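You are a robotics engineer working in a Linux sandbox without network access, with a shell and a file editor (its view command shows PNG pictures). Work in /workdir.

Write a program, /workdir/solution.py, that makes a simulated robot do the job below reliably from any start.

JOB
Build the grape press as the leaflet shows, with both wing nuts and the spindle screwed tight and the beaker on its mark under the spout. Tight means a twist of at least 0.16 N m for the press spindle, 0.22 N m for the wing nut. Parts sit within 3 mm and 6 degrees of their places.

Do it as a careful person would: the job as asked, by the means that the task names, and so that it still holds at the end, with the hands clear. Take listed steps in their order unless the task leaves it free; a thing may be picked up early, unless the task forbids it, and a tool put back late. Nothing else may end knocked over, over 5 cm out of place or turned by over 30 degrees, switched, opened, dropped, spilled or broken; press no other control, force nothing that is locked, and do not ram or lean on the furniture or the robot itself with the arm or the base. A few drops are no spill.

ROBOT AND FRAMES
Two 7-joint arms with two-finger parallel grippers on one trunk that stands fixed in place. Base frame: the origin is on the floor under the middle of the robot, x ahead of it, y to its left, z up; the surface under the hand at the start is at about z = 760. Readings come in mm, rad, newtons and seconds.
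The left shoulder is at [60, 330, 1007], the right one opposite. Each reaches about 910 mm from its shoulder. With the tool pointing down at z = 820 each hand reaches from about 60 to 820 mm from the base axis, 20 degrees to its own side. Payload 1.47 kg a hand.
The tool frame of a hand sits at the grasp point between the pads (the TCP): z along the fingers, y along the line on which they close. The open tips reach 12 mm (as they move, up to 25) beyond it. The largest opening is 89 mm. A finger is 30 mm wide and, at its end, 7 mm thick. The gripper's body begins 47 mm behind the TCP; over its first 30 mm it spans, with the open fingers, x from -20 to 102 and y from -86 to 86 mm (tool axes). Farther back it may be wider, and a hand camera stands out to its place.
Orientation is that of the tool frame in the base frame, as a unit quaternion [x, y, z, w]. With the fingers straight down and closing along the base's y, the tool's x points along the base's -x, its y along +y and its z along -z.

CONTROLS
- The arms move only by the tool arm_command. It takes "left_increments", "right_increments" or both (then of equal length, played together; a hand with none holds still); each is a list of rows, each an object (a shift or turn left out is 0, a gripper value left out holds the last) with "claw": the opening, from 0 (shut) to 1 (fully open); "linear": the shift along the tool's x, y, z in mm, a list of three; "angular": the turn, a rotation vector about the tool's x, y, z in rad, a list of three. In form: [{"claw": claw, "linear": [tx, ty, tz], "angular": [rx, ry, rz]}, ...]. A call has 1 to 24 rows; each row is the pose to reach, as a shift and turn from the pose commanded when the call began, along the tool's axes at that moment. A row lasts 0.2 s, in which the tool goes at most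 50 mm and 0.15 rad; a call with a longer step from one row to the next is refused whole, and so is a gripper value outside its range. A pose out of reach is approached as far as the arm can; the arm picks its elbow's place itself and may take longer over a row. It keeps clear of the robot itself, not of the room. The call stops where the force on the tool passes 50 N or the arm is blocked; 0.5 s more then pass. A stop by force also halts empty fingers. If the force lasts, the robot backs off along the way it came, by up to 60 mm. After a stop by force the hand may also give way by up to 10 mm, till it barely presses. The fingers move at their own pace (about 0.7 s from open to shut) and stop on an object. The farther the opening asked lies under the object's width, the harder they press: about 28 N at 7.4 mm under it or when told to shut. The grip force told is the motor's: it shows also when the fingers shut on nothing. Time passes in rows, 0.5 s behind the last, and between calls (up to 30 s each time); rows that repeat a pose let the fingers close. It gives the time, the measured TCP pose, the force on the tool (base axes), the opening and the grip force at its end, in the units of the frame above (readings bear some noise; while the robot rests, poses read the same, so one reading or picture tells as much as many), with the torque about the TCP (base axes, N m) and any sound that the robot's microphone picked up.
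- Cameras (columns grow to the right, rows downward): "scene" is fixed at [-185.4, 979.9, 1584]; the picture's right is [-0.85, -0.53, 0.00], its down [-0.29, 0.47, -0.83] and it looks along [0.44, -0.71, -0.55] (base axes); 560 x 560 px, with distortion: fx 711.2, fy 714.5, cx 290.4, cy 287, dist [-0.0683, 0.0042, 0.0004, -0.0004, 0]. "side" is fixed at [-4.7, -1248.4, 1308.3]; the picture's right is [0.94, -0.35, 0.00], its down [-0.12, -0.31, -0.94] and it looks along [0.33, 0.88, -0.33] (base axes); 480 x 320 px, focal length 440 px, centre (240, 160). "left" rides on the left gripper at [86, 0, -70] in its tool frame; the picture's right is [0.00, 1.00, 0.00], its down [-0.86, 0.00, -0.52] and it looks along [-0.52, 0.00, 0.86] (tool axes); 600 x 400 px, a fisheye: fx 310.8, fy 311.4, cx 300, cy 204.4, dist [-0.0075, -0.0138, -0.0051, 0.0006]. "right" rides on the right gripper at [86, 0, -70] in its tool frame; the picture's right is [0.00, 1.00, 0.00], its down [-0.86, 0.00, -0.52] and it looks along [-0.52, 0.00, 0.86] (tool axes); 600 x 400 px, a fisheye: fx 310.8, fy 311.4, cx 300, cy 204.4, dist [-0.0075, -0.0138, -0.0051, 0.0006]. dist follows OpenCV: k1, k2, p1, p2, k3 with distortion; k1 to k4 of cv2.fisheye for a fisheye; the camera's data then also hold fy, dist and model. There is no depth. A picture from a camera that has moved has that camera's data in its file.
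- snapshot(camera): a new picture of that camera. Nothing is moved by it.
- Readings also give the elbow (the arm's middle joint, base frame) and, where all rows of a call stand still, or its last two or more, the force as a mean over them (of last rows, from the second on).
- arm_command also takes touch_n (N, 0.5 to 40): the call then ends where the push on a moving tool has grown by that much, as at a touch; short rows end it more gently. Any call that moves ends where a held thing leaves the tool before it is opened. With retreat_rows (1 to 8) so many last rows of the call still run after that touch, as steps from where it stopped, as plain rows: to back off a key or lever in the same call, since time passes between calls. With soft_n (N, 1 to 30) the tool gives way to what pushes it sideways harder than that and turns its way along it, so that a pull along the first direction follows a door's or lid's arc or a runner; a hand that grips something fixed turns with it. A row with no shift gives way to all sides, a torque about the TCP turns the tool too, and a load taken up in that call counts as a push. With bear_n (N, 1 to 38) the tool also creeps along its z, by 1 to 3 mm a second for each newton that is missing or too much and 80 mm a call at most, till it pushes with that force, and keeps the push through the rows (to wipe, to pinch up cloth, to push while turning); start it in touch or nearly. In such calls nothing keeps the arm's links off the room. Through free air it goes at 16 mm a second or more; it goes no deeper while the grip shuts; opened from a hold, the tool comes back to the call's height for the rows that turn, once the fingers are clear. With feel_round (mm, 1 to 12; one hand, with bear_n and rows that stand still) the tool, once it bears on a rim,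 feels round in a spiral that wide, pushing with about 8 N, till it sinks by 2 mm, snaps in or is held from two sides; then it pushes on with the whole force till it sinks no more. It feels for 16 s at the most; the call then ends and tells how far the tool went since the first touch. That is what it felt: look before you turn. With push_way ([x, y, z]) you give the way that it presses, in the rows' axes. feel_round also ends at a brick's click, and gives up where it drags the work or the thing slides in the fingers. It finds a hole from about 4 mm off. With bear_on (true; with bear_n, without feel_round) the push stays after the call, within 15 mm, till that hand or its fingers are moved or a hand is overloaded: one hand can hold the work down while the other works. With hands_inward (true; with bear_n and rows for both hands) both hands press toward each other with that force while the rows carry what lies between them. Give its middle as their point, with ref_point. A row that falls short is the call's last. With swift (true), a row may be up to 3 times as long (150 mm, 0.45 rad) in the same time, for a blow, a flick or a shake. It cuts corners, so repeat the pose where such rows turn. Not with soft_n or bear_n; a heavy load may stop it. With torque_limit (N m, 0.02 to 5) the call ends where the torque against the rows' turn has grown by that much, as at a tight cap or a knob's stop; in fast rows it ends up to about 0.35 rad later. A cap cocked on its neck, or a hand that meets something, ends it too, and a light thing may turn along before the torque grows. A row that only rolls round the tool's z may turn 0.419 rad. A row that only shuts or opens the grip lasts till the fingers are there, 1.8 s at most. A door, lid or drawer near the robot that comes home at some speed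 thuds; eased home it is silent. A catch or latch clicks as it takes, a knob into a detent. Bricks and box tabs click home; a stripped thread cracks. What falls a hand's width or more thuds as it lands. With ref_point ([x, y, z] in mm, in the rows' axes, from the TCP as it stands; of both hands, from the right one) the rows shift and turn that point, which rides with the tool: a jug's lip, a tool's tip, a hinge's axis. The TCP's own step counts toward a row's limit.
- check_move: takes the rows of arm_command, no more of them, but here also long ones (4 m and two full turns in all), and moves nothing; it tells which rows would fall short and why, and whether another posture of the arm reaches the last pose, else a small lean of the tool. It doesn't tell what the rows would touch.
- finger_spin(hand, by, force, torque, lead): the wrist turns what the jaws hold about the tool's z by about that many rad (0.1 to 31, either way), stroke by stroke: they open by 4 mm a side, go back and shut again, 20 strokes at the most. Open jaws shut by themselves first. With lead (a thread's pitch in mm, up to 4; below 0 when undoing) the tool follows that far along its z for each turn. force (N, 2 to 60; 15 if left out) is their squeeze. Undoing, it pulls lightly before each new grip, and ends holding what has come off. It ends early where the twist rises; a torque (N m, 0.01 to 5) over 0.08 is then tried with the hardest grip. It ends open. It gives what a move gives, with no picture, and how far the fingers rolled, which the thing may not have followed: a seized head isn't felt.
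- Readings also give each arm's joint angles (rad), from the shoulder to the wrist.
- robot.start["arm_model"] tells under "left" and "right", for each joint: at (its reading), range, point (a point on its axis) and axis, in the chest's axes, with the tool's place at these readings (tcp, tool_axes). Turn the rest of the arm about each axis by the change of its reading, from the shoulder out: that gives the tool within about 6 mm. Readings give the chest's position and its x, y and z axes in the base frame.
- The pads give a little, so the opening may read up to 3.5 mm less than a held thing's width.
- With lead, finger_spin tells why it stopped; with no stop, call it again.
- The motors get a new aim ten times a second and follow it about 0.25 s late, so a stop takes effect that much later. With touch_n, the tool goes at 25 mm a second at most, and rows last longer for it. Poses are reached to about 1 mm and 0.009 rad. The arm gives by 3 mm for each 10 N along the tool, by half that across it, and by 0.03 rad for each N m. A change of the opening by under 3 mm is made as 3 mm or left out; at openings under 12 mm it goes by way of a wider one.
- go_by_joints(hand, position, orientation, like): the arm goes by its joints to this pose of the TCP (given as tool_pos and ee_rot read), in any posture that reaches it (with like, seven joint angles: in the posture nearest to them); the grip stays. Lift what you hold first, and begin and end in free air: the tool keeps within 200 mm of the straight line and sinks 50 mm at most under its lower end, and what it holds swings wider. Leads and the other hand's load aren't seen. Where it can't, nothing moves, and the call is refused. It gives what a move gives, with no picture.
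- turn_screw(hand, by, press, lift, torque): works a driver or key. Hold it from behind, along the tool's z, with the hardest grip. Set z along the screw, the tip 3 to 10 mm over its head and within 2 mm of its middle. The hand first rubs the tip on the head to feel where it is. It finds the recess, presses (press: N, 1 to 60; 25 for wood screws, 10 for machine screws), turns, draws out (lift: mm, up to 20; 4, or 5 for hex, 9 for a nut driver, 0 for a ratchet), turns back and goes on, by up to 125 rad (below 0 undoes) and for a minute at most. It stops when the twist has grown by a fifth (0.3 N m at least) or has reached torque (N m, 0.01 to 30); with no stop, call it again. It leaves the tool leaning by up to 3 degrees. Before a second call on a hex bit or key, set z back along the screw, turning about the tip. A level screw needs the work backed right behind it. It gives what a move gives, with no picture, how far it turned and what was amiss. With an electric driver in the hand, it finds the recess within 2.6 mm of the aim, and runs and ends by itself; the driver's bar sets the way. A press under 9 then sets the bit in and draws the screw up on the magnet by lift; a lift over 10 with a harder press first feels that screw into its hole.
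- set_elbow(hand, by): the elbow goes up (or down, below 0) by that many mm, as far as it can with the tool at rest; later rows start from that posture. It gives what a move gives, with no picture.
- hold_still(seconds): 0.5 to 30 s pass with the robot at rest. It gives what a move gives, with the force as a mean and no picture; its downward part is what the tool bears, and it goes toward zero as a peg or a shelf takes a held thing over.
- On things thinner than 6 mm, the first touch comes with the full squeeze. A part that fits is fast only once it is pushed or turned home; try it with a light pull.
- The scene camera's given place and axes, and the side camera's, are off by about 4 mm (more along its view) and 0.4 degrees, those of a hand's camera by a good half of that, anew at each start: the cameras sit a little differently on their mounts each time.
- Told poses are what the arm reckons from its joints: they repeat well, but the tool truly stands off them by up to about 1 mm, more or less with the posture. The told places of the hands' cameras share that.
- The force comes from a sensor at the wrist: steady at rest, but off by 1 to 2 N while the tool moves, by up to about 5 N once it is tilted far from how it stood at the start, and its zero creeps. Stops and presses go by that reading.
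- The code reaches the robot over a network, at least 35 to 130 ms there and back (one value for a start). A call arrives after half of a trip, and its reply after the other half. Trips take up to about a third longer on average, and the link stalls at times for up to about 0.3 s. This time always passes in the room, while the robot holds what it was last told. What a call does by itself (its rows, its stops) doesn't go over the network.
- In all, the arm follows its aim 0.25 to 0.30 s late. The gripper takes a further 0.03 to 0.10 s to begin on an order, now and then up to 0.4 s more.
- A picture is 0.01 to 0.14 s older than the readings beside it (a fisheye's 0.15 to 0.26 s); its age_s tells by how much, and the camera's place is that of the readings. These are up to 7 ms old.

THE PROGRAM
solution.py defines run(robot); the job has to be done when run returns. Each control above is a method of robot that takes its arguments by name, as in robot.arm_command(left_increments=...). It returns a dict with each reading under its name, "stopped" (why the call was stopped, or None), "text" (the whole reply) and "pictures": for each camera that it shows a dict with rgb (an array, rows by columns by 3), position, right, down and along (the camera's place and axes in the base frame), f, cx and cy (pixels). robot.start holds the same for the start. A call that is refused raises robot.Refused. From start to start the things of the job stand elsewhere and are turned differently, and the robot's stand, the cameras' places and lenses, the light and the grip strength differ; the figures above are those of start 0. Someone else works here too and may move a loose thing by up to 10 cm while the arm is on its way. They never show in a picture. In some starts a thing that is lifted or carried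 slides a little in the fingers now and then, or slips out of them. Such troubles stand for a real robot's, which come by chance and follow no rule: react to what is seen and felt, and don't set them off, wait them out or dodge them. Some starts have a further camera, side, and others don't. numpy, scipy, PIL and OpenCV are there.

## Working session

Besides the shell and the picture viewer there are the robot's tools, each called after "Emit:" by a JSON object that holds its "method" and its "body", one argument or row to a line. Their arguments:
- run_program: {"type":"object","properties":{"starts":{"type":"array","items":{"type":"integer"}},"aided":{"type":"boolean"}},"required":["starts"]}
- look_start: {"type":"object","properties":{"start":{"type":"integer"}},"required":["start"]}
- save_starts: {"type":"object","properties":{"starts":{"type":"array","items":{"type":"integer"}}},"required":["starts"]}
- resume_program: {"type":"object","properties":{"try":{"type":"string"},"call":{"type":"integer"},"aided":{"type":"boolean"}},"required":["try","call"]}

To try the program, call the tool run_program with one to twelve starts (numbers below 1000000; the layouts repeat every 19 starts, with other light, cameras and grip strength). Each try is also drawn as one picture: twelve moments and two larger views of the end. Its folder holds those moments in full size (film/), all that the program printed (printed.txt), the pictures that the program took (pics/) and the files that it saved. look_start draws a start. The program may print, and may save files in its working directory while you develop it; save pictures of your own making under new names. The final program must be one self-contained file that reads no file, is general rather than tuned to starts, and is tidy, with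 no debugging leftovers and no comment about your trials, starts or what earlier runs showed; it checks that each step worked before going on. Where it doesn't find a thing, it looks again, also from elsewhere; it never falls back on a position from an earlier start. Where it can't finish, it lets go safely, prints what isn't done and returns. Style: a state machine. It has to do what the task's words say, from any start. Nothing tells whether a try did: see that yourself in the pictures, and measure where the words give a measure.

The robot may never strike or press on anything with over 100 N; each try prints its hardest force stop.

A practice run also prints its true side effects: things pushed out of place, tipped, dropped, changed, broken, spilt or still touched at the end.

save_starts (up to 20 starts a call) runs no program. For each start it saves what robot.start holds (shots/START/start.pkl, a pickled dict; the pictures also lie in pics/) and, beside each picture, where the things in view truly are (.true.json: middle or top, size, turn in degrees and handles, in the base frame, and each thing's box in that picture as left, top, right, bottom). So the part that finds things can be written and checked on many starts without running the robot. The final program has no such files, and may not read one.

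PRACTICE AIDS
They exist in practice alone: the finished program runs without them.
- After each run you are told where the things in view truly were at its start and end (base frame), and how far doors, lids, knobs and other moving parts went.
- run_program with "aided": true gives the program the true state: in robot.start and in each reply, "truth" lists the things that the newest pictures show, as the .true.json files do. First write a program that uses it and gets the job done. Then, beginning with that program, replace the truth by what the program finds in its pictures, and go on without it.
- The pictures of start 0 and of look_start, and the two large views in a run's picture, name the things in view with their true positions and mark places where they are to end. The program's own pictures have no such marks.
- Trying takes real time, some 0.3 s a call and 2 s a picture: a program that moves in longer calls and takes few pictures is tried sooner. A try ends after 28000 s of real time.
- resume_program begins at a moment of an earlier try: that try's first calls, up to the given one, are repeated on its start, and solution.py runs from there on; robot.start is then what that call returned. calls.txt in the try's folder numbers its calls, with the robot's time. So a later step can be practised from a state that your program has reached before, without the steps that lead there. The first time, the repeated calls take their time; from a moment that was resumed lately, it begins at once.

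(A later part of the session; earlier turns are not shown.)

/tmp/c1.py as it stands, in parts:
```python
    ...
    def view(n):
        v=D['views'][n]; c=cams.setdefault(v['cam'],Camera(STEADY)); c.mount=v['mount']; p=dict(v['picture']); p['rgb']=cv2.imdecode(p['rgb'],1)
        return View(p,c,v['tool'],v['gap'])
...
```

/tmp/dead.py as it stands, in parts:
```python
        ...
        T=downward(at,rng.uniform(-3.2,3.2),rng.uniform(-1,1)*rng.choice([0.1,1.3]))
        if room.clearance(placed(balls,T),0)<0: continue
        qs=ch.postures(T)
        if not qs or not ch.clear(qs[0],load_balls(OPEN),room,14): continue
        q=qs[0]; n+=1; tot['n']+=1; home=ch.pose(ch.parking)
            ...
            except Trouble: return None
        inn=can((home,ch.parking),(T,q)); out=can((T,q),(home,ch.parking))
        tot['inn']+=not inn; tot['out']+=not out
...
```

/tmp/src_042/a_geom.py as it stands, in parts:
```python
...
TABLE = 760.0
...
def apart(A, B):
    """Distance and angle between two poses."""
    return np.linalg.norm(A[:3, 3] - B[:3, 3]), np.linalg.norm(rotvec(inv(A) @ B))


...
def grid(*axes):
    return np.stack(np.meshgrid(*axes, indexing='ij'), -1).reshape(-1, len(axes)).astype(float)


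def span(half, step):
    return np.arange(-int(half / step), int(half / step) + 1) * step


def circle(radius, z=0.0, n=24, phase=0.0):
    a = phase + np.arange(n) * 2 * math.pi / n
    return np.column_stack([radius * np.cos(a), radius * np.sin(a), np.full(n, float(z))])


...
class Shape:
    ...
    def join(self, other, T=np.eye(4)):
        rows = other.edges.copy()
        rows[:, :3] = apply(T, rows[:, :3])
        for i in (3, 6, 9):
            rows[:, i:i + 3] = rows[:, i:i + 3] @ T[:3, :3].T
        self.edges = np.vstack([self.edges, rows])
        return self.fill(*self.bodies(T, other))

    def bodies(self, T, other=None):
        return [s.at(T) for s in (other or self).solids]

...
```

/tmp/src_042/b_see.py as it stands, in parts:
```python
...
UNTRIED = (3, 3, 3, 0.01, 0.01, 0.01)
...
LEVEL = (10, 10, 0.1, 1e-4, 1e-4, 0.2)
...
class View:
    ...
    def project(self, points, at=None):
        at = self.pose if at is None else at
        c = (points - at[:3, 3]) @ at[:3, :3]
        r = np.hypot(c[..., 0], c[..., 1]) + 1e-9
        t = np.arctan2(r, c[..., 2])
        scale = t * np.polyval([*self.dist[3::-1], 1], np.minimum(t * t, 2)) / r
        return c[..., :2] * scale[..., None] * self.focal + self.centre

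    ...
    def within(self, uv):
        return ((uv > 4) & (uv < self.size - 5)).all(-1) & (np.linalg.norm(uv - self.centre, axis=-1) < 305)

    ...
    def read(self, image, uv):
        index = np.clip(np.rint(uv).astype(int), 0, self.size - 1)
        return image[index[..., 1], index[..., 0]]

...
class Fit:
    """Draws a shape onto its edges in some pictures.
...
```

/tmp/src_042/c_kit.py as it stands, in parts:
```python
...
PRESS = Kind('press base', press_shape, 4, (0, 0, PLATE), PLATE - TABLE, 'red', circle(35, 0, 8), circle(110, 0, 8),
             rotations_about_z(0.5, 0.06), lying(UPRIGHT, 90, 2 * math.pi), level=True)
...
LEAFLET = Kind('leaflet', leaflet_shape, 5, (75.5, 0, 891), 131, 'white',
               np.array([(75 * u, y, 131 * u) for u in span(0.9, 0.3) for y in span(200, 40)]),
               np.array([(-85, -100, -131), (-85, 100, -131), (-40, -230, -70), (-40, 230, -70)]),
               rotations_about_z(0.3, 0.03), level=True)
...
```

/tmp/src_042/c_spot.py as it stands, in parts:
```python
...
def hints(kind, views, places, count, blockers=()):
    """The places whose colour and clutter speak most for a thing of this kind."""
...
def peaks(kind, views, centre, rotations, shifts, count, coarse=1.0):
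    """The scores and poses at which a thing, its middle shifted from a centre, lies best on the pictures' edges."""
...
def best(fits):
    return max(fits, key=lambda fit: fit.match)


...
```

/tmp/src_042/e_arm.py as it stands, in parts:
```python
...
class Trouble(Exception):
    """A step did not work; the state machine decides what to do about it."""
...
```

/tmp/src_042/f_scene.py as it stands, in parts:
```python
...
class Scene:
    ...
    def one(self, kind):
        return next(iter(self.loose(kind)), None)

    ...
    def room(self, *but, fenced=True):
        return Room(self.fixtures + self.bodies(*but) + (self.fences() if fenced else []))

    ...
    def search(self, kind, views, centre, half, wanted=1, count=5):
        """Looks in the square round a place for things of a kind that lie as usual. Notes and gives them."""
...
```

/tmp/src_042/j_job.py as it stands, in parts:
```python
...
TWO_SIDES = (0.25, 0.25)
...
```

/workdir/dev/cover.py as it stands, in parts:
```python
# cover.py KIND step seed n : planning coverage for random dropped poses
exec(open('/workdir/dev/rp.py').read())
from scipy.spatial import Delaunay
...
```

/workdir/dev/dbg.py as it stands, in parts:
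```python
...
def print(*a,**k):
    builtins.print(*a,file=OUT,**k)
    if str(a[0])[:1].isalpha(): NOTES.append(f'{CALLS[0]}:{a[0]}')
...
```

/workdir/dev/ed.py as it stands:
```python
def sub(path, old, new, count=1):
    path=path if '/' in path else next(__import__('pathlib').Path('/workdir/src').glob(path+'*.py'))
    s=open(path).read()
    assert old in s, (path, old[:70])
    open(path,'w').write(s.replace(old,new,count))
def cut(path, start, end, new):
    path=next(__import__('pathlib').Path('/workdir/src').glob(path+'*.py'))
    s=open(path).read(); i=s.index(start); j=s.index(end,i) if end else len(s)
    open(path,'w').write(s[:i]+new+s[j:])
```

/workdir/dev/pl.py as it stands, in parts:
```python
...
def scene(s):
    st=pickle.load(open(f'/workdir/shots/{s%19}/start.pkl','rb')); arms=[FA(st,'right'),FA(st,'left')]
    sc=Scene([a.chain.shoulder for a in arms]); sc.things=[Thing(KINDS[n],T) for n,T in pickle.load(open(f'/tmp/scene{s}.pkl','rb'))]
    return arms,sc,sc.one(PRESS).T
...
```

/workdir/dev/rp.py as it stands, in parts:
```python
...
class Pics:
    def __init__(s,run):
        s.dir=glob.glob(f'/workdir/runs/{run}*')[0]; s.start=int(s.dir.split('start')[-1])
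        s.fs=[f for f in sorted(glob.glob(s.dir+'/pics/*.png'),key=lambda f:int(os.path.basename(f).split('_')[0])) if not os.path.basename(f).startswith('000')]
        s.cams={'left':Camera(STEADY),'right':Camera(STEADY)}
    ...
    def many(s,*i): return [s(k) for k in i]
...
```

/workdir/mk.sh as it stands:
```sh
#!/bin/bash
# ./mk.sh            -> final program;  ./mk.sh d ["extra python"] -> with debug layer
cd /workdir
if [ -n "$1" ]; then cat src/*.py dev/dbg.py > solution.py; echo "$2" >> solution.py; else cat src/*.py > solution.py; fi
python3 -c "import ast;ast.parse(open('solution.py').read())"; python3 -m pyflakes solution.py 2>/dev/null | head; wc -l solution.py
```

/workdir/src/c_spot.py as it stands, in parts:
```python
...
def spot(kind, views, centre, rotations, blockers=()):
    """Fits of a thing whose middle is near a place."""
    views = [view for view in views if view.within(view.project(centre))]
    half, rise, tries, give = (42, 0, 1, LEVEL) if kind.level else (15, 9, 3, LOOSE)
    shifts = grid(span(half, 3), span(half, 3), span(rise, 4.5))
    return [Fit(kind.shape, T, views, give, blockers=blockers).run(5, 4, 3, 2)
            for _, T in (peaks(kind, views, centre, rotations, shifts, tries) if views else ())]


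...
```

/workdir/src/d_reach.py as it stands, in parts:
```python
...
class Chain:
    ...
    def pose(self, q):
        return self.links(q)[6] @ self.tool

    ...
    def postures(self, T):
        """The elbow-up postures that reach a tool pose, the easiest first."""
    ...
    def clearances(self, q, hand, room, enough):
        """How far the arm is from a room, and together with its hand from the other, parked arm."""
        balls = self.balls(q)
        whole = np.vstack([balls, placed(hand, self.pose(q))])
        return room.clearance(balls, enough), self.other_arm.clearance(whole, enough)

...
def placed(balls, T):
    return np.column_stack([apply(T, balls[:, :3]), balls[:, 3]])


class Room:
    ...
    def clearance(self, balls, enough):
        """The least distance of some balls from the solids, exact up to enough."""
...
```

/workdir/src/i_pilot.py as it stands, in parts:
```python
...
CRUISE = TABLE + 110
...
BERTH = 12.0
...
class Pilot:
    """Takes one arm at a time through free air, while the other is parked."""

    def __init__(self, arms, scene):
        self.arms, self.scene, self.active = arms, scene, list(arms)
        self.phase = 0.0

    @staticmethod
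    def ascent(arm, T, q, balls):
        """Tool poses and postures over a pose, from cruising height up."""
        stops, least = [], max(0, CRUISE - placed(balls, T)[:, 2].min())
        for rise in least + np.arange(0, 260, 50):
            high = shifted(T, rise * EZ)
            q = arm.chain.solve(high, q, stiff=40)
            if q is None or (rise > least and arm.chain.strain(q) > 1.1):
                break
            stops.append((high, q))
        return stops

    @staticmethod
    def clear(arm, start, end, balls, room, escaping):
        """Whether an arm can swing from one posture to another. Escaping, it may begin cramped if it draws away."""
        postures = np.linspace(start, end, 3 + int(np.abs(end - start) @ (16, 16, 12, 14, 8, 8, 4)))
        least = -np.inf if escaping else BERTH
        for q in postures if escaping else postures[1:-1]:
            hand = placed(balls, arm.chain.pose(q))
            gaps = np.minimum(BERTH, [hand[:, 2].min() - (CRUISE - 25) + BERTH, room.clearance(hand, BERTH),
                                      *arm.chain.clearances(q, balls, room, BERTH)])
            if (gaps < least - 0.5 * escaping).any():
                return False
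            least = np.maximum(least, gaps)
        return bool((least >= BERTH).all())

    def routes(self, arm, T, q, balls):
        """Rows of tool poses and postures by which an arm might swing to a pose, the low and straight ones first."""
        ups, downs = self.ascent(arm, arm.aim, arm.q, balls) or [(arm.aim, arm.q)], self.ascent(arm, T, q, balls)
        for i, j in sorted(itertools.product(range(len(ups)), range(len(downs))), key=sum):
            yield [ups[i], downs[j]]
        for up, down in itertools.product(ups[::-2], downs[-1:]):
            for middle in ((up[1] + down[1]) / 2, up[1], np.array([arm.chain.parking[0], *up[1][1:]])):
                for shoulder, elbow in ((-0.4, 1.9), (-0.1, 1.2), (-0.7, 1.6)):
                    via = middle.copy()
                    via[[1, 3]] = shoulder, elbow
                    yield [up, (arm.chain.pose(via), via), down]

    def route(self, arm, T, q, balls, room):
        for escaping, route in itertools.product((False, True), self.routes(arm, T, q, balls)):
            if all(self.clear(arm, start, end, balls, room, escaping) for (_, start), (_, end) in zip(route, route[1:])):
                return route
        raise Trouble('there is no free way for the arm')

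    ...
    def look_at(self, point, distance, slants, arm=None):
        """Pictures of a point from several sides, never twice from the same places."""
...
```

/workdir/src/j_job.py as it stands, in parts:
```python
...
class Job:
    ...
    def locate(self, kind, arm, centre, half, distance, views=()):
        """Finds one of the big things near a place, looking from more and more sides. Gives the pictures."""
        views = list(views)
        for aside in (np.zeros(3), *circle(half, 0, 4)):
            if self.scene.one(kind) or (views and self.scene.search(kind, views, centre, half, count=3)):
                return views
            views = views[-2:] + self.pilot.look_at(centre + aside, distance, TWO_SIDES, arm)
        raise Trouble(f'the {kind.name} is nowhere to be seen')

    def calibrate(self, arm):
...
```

```bash
cd /workdir; cat > /tmp/f2.py <<'EOF'
exec(open('/workdir/dev/rp.py').read())
import time
runs=sorted(os.path.basename(r) for r in glob.glob('/workdir/runs/0[34][0236]_*') if len(glob.glob(r+'/pics/*.png'))>40)
for run in runs:
    P=Pics(run); P.cams['right'].give=UNTRIED
    v=P.many(0,1); centre=np.array([520,-100,TABLE]); row=[]
    for kind,half in ((PRESS,250),(LEAFLET,130)):
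        places=np.array([*centre[:2],TABLE+kind.height])+grid(span(half,12),span(half,12),[0])
        bl=[] if kind is PRESS else PRESS.shape.bodies(keep.T)
        starts=[]
        for h in hints(kind,v,places,3,bl):
            vs=[x for x in v if x.within(x.project(h))]
            if vs: starts+=[(T,vs) for _,T in peaks(kind,vs,h,kind.usual,grid(span(42,3),span(42,3),span(0,4.5)),1)]
        res=[best([Fit(kind.shape,T,vs,LEVEL,blockers=bl).run(*r) for T,vs in starts]) for r in ((5,4,3,2),(9,7,5,4,3,2),(12,10,8,6,5,4,3,2))]
        worst=[min(Fit(kind.shape,T,vs,LEVEL,blockers=bl).run(*r).match for T,vs in starts[:1]) for r in ((5,4,3,2),(9,7,5,4,3,2),(12,10,8,6,5,4,3,2))]
        row.append(' '.join('%.2f'%f.match for f in res)+' first '+' '.join('%.2f'%w for w in worst)+' d %.1f'%apart(res[0].T,res[1].T)[0])
        if kind is PRESS: keep=best(res); centre=keep.T[:3,3]+(240,-50,TABLE)
    print(run,' | '.join(row),flush=True)
EOF
OPENBLAS_NUM_THREADS=1 timeout -s INT 500 python3 /tmp/f2.py
```

```text
030_start119 0.81 0.81 0.81 first 0.81 0.81 0.81 d 0.3 | 0.97 0.97 0.98 first 0.97 0.97 0.98 d 0.0
030_start120 0.85 0.85 0.85 first 0.85 0.85 0.85 d 0.0 | 0.95 0.98 0.98 first 0.95 0.98 0.98 d 5.8
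030_start121 0.86 0.86 0.86 first 0.86 0.86 0.86 d 0.0 | 0.98 0.98 0.98 first 0.98 0.98 0.98 d 0.0
030_start122 0.83 0.83 0.83 first 0.83 0.83 0.83 d 0.1 | 0.80 0.98 0.98 first 0.80 0.80 0.80 d 18.1
030_start123 0.79 0.79 0.79 first 0.79 0.79 0.79 d 0.0 | 0.98 0.98 0.98 first 0.98 0.98 0.98 d 0.0
030_start124 0.80 0.80 0.80 first 0.80 0.80 0.80 d 0.0 | 0.96 0.96 0.96 first 0.96 0.96 0.96 d 0.0
030_start125 0.80 0.80 0.80 first 0.80 0.80 0.80 d 0.2 | 0.98 0.98 0.98 first 0.98 0.98 0.98 d 0.0
030_start126 0.79 0.79 0.79 first 0.79 0.79 0.79 d 0.0 | 0.92 0.92 0.92 first 0.57 0.56 0.56 d 0.0
030_start127 0.75 0.76 0.76 first 0.75 0.76 0.76 d 0.0 | 0.97 0.97 0.97 first 0.97 0.97 0.97 d 0.0
030_start128 0.79 0.79 0.79 first 0.79 0.79 0.79 d 0.0 | 0.98 0.98 0.98 first 0.98 0.98 0.98 d 0.0
030_start129 0.55 0.77 0.77 first 0.49 0.60 0.77 d 6.9 | 0.97 0.97 0.97 first 0.97 0.97 0.97 d 0.1
030_start130 0.87 0.87 0.87 first 0.87 0.87 0.87 d 0.1 | 0.98 0.98 0.98 first 0.67 0.98 0.98 d 0.0
033_start131 0.86 0.86 0.86 first 0.86 0.86 0.86 d 0.0 | 0.97 0.97 0.97 first 0.97 0.97 0.97 d 0.0
033_start132 0.84 0.84 0.84 first 0.84 0.84 0.84 d 0.0 | 0.89 0.89 0.89 first 0.89 0.89 0.89 d 0.0
033_start133 0.79 0.79 0.79 first 0.79 0.79 0.79 d 0.4 | 0.83 0.98 0.98 first 0.83 0.98 0.98 d 5.6
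033_start134 0.71 0.71 0.71 first 0.71 0.71 0.71 d 0.0 | 0.97 0.97 0.97 first 0.97 0.97 0.97 d 0.0
033_start135 0.86 0.86 0.86 first 0.86 0.86 0.86 d 0.0 | 0.99 0.99 0.99 first 0.99 0.99 0.99 d 0.0
033_start136 0.74 0.74 0.73 first 0.74 0.74 0.73 d 0.0 | 0.98 0.98 0.98 first 0.98 0.98 0.98 d 0.0
033_start137 0.82 0.82 0.82 first 0.82 0.81 0.82 d 0.0 | 0.93 0.98 0.98 first 0.93 0.98 0.98 d 10.3
033_start138 0.79 0.79 0.79 first 0.79 0.79 0.79 d 0.0 | 0.98 0.98 0.98 first 0.98 0.98 0.98 d 0.0
033_start139 0.77 0.77 0.77 first 0.77 0.77 0.77 d 0.0 | 0.97 0.97 0.97 first 0.97 0.97 0.97 d 0.0
033_start140 0.85 0.85 0.85 first 0.85 0.85 0.85 d 0.1 | 0.98 0.98 0.98 first 0.81 0.98 0.98 d 0.8
033_start141 0.81 0.81 0.81 first 0.81 0.81 0.81 d 0.3 | 0.80 0.80 0.97 first 0.80 0.80 0.80 d 0.0
033_start142 0.82 0.82 0.82 first 0.82 0.82 0.82 d 0.0 | 0.98 0.98 0.98 first 0.98 0.98 0.98 d 0.0
036_start143 0.85 0.85 0.85 first 0.85 0.85 0.85 d 0.3 | 0.97 0.97 0.97 first 0.97 0.97 0.97 d 0.0
036_start144 0.87 0.87 0.87 first 0.87 0.87 0.87 d 0.0 | 0.97 0.98 0.98 first 0.97 0.98 0.98 d 7.6
036_start145 0.79 0.79 0.79 first 0.79 0.79 0.79 d 0.4 | 0.87 0.87 0.87 first 0.57 0.54 0.56 d 0.0
036_start146 0.84 0.84 0.84 first 0.84 0.84 0.84 d 0.0 | 0.96 0.96 0.96 first 0.96 0.96 0.96 d 0.0
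036_start147 0.79 0.79 0.79 first 0.79 0.79 0.79 d 0.1 | 0.98 0.98 0.98 first 0.98 0.98 0.98 d 0.0
036_start148 0.81 0.81 0.81 first 0.81 0.81 0.81 d 0.2 | 0.98 0.98 0.98 first 0.98 0.98 0.98 d 0.0
036_start149 0.84 0.84 0.84 first 0.84 0.84 0.84 d 0.0 | 0.98 0.98 0.98 first 0.90 0.98 0.98 d 0.4
036_start150 0.82 0.82 0.81 first 0.82 0.81 0.81 d 0.3 | 0.97 0.97 0.97 first 0.97 0.97 0.97 d 0.0
036_start151 0.80 0.80 0.80 first 0.80 0.80 0.80 d 0.0 | 0.87 0.87 0.86 first 0.87 0.87 0.86 d 0.1
036_start152 0.87 0.87 0.87 first 0.87 0.87 0.87 d 0.1 | 0.92 0.96 0.98 first 0.92 0.96 0.98 d 4.9
036_start153 0.76 0.76 0.76 first 0.76 0.76 0.76 d 0.3 | 0.98 0.98 0.98 first 0.98 0.98 0.98 d 0.0
036_start154 0.82 0.82 0.82 first 0.82 0.82 0.82 d 0.1 | 0.99 0.99 0.99 first 0.99 0.99 0.99 d 0.0
042_start155 0.82 0.82 0.82 first 0.82 0.82 0.82 d 0.0 | 0.99 0.99 0.99 first 0.99 0.99 0.99 d 0.0
042_start156 0.83 0.83 0.83 first 0.83 0.83 0.83 d 0.3 | 0.98 0.98 0.98 first 0.98 0.98 0.98 d 0.0
042_start157 0.81 0.81 0.81 first 0.81 0.81 0.81 d 0.0 | 0.97 0.97 0.97 first 0.97 0.97 0.97 d 0.0
042_start158 0.84 0.84 0.84 first 0.84 0.84 0.84 d 0.3 | 0.96 0.96 0.96 first 0.96 0.96 0.96 d 0.0
042_start159 0.84 0.84 0.84 first 0.84 0.84 0.84 d 0.1 | 0.99 0.99 0.99 first 0.99 0.99 0.99 d 0.0
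042_start160 0.84 0.84 0.84 first 0.84 0.84 0.84 d 0.0 | 0.81 0.97 0.97 first 0.81 0.81 0.88 d 16.5
042_start161 0.75 0.76 0.76 first 0.57 0.76 0.76 d 0.5 | 0.98 0.98 0.98 first 0.98 0.98 0.98 d 0.1
042_start162 0.84 0.84 0.84 first 0.84 0.84 0.84 d 0.1 | 0.95 0.95 0.98 first 0.95 0.95 0.98 d 0.0
042_start163 0.85 0.84 0.84 first 0.85 0.84 0.84 d 0.0 | 0.98 0.98 0.98 first 0.98 0.98 0.98 d 0.0
042_start164 0.80 0.80 0.80 first 0.80 0.80 0.80 d 0.0 | 0.90 0.90 0.90 first 0.90 0.90 0.90 d 0.0
042_start165 0.77 0.77 0.77 first 0.77 0.77 0.77 d 0.2 | 0.98 0.98 0.98 first 0.98 0.98 0.98 d 0.0
042_start170 0.83 0.83 0.83 first 0.83 0.83 0.83 d 0.0 | 0.94 0.94 0.94 first 0.94 0.94 0.94 d 0.0
```

```bash
cd /workdir; cat > /tmp/e2.py <<'EOF'
exec(open('/workdir/dev/ed.py').read())
cut('i_','''    @staticmethod
    def clear(''','''    def routes(''','''    @staticmethod
    def lacks(arm, q, balls, room):
        """What the hand lacks of its height in a posture, and what the hand and the arm lack of their berth."""
        hand = placed(balls, arm.chain.pose(q))
        gaps = np.array([room.clearance(hand, BERTH), *arm.chain.clearances(q, balls, room, BERTH)])
        return np.maximum(0, [CRUISE - 25 - hand[:, 2].min(), *(BERTH - gaps)])

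    def clear(self, arm, start, end, balls, room, escaping):
        """Whether an arm can swing from one posture to another. Escaping, it may begin cramped if it draws away."""
        allowed = self.lacks(arm, start, balls, room) * escaping
        for q in np.linspace(start, end, 3 + int(np.abs(end - start) @ (16, 16, 12, 14, 8, 8, 4)))[1:-1]:
            lacks = self.lacks(arm, q, balls, room)
            if (lacks > allowed).any():
                return False
            allowed = lacks
        return not allowed.any()

''')
sub('i_','''            if all(self.clear(arm, start, end, balls, room, escaping) for (_, start), (_, end) in zip(route, route[1:])):
''','''            postures = [posture for _, posture in route]
            if all(self.clear(arm, *ends, balls, room, escaping) for ends in zip(postures, postures[1:])):
''')
sub('c_spot','''    return [Fit(kind.shape, T, views, give, blockers=blockers).run(5, 4, 3, 2)
''','''    wide = (12, 10, 8, 6) if any(view.camera.give is UNTRIED for view in views) else ()
    return [Fit(kind.shape, T, views, give, blockers=blockers).run(*wide, 5, 4, 3, 2)
''')
sub('j_','''        views = list(views)
        for aside in (np.zeros(3), *circle(half, 0, 4)):
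            if self.scene.one(kind) or (views and self.scene.search(kind, views, centre, half, count=3)):
                return views
            views = views[-2:] + self.pilot.look_at(centre + aside, distance, TWO_SIDES, arm)
        raise Trouble(f'the {kind.name} is nowhere to be seen')
''','''        views, asides = list(views), [np.zeros(3), *circle(half, 0, 4)]
        while not (self.scene.one(kind) or (views and self.scene.search(kind, views, centre, half, count=3))):
            if not asides:
                raise Trouble(f'the {kind.name} is nowhere to be seen')
            views = views[-2:] + self.pilot.look_at(centre + asides.pop(0), distance, TWO_SIDES, arm)
        return views
''')
EOF
python3 /tmp/e2.py; ./mk.sh; python3 /tmp/lint.py; awk 'length>120' src/*.py
OPENBLAS_NUM_THREADS=1 python3 /tmp/s161.py | tail -13 | cut -c1-150
sed 's/load_balls(OPEN),room,14)/load_balls(OPEN),room,-12)/; s/room.clearance(placed(balls,T),0)<0/room.clearance(placed(balls,T),0)<-6/; s/inn=can((home,ch.parking),(T,q)); /inn=1; /' /tmp/dead.py > /tmp/dead2.py
(OPENBLAS_NUM_THREADS=1 timeout -s INT 400 python3 /tmp/dead.py 1 120 | tail -20 | grep -v ' 0 \[\]' > /tmp/d1.txt &  OPENBLAS_NUM_THREADS=1 timeout -s INT 400 python3 /tmp/dead2.py 2 250 > /tmp/d2.txt; wait); cat /tmp/d1.txt; echo; cat /tmp/d2.txt
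```

```text
2464 solution.py
undefined []
unused []
unread attrs []
[(array([272., 142., 961.]), array([ 1.48,  0.13, -0.02,  2.08, -0.99,  1.11, -1.14])), (array([ 200., -640., 1187.]), array([-1.15, -0.38,  0.  ,  1.
[[272.0, 142.0, 1061.0], [328.0, 150.0, 926.0]] 0.05
[[272.0, 142.0, 911.0], [327.0, 156.0, 926.0]] 0.05
[[272.0, 142.0, 1011.0], [346.0, 144.0, 925.0]] 0.05
[[272.0, 142.0, 961.0], [311.0, 143.0, 925.0]] 0.05
[[272.0, 142.0, 911.0], [329.0, 156.0, 926.0]] 0.05
[[272.0, 142.0, 1161.0], [328.0, 150.0, 1126.0]] 0.07
[[272.0, 142.0, 961.0], [309.0, 149.0, 925.0]] 0.05
[[272.0, 142.0, 911.0], [331.0, 156.0, 926.0]] 0.05
[[272.0, 142.0, 1161.0], [267.0, -27.0, 1187.0], [328.0, 150.0, 1126.0]] 0.07
[[272.0, 142.0, 961.0], [310.0, 145.0, 925.0]] 0.05
[[272.0, 142.0, 911.0], [330.0, 156.0, 926.0]] 0.05
[[272.0, 142.0, 1161.0], [328.0, 150.0, 1126.0]] 0.08
{'n': 2280, 'out': 0, 'inn': 15, 'outonly': 0, 'look': 0} 131.55123114585876

0 0 []
1 1 [('l', [-18.0, -106.0, 895.0], 0.1, 1)]
2 0 []
3 0 []
4 1 [('r', [-8.0, -130.0, 863.0], 0.8, 1)]
5 0 []
6 0 []
7 0 []
8 0 []
9 0 []
10 1 [('l', [-85.0, 365.0, 888.0], 1.2, 1)]
11 1 [('r', [-39.0, 138.0, 850.0], 0.6, 1)]
12 0 []
13 0 []
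14 0 []
15 0 []
16 1 [('l', [-55.0, 378.0, 841.0], 1.1, 1)]
17 0 []
18 0 []
{'n': 4750, 'out': 5, 'inn': 0, 'outonly': 0, 'look': 0} 110.90921640396118
```

```bash
cd /workdir; ./mk.sh; python3 /tmp/lint.py; awk 'length>120' src/*.py; diff -r /tmp/src_042 src; (OPENBLAS_NUM_THREADS=1 timeout -s INT 200 python3 /tmp/trav.py 0 9 14 > /tmp/t1.txt 2>&1 & OPENBLAS_NUM_THREADS=1 timeout -s INT 200 python3 /tmp/trav.py 2 15 18 > /tmp/t2.txt 2>&1; wait); cat /tmp/t1.txt /tmp/t2.txt | cut -c1-200
```

```text
2464 solution.py
undefined []
unused []
unread attrs []
diff -r /tmp/src_042/c_spot.py src/c_spot.py
42c42,43
<     return [Fit(kind.shape, T, views, give, blockers=blockers).run(5, 4, 3, 2)
---
>     wide = (12, 10, 8, 6) if any(view.camera.give is UNTRIED for view in views) else ()
>     return [Fit(kind.shape, T, views, give, blockers=blockers).run(*wide, 5, 4, 3, 2)
diff -r /tmp/src_042/d_reach.py src/d_reach.py
106,107c106,107
<     def clear(self, q, hand, room, berth):
<         """Whether the arm keeps a berth from a room, and together with its hand from the other, parked arm."""
---
>     def clearances(self, q, hand, room, enough):
>         """How far the arm is from a room, and together with its hand from the other, parked arm."""
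109,110c109,113
<         return (room.clearance(balls, berth) >= berth
<                 and self.other_arm.clearance(np.vstack([balls, placed(hand, self.pose(q))]), berth) >= berth)
---
>         whole = np.vstack([balls, placed(hand, self.pose(q))])
>         return room.clearance(balls, enough), self.other_arm.clearance(whole, enough)
> 
>     def clear(self, q, hand, room, berth):
>         return min(self.clearances(q, hand, room, berth)) >= berth
diff -r /tmp/src_042/i_pilot.py src/i_pilot.py
37,38c37,45
<     def clear(arm, start, end, balls, room):
<         """Whether an arm can swing from one posture to another."""
---
>     def lacks(arm, q, balls, room):
>         """What the hand lacks of its height in a posture, and what the hand and the arm lack of their berth."""
>         hand = placed(balls, arm.chain.pose(q))
>         gaps = np.array([room.clearance(hand, BERTH), *arm.chain.clearances(q, balls, room, BERTH)])
>         return np.maximum(0, [CRUISE - 25 - hand[:, 2].min(), *(BERTH - gaps)])
> 
>     def clear(self, arm, start, end, balls, room, escaping):
>         """Whether an arm can swing from one posture to another. Escaping, it may begin cramped if it draws away."""
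>         allowed = self.lacks(arm, start, balls, room) * escaping
40,43c47,48
<             hand = placed(balls, arm.chain.pose(q))
<             if hand[:, 2].min() < CRUISE - 25 or room.clearance(hand, BERTH) < BERTH:
<                 return False
<             if not arm.chain.clear(q, balls, room, BERTH):
---
>             lacks = self.lacks(arm, q, balls, room)
>             if (lacks > allowed).any():
45c50,51
<         return True
---
>             allowed = lacks
>         return not allowed.any()
47,48c53,54
<     def route(self, arm, T, q, balls, room):
<         """The tool poses and postures between which an arm swings on its way to a pose."""
---
>     def routes(self, arm, T, q, balls):
>         """Rows of tool poses and postures by which an arm might swing to a pose, the low and straight ones first."""
51,58c57,69
<             if self.clear(arm, ups[i][1], downs[j][1], balls, room):
<                 return [ups[i], downs[j]]
<         for (_, start), (_, end) in zip(ups[-1:], downs[-1:]):
<             for shoulder, elbow in ((-0.4, 1.9), (-0.1, 1.2), (-0.7, 1.6)):
<                 via = (start + end) / 2
<                 via[[1, 3]] = shoulder, elbow
<                 if self.clear(arm, start, via, balls, room) and self.clear(arm, via, end, balls, room):
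<                     return [ups[-1], (arm.chain.pose(via), via), downs[-1]]
---
>             yield [ups[i], downs[j]]
>         for up, down in itertools.product(ups[::-2], downs[-1:]):
>             for middle in ((up[1] + down[1]) / 2, up[1], np.array([arm.chain.parking[0], *up[1][1:]])):
>                 for shoulder, elbow in ((-0.4, 1.9), (-0.1, 1.2), (-0.7, 1.6)):
>                     via = middle.copy()
>                     via[[1, 3]] = shoulder, elbow
>                     yield [up, (arm.chain.pose(via), via), down]
> 
>     def route(self, arm, T, q, balls, room):
>         for escaping, route in itertools.product((False, True), self.routes(arm, T, q, balls)):
>             postures = [posture for _, posture in route]
>             if all(self.clear(arm, *ends, balls, room, escaping) for ends in zip(postures, postures[1:])):
>                 return route
diff -r /tmp/src_042/j_job.py src/j_job.py
59,64c59,64
<         views = list(views)
<         for aside in (np.zeros(3), *circle(half, 0, 4)):
<             if self.scene.one(kind) or (views and self.scene.search(kind, views, centre, half, count=3)):
<                 return views
<             views = views[-2:] + self.pilot.look_at(centre + aside, distance, TWO_SIDES, arm)
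<         raise Trouble(f'the {kind.name} is nowhere to be seen')
---
>         views, asides = list(views), [np.zeros(3), *circle(half, 0, 4)]
>         while not (self.scene.one(kind) or (views and self.scene.search(kind, views, centre, half, count=3))):
>             if not asides:
>                 raise Trouble(f'the {kind.name} is nowhere to be seen')
>             views = views[-2:] + self.pilot.look_at(centre + asides.pop(0), distance, TWO_SIDES, arm)
>         return views
0 [4, 4, 2, 2, 3, 3, 3, 3] rim 24 []
9 [4, 4, 2, 2, 3, 3, 3, 3] rim 36 []
14 [4, 4, 2, 2, 3, 3, 3, 3] rim 25 [('spindle', 'back', 'the left arm was sto', array([ 0.45,  0.25, -0.18,  2.14, -0.09,  0.33,  2.3 ]), array([ 0.45,  0.25, -0.18,  2.14, -0.09,  0.33,  2.3 ]), (130
2 [4, 4, 2, 2, 3, 3, 3, 3] rim 32 [('spindle', 'back', 'the left arm was sto', array([ 0.66,  0.78, -0.  ,  1.02, -0.25,  1.81, -2.8 ]), array([ 0.66,  0.78, -0.  ,  1.02, -0.25,  1.81, -2.8 ]), (93.7
15 [4, 4, 2, 2, 3, 3, 3, 3] rim 14 []
18 [3, 4, 2, 2, 3, 3, 3, 3] rim 27 []
```

```bash
cd /workdir; cat > /tmp/trav_old.py <<'EOF'
s=open('/tmp/trav.py').read()
first,rest=s.split('\n',1)
exec(first)
for _f in sorted(glob.glob('/tmp/src_042/[di]_*.py')): exec(compile(open(_f).read(),_f,'exec'))
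exec(rest)
EOF
OPENBLAS_NUM_THREADS=1 timeout -s INT 200 python3 /tmp/trav_old.py 14 2 | cut -c1-130; cp -r src /tmp/src_044; cat src/*.py | cmp - solution.py && echo final
```

```text
14 [4, 4, 2, 2, 3, 3, 3, 3] rim 25 [('spindle', 'back', 'the left arm was sto', array([ 0.45,  0.25, -0.18,  2.14, -0.09,  0.33,  
2 [4, 4, 2, 2, 3, 3, 3, 3] rim 32 [('spindle', 'back', 'the left arm was sto', array([ 0.66,  0.78, -0.  ,  1.02, -0.25,  1.81, -2
final
```

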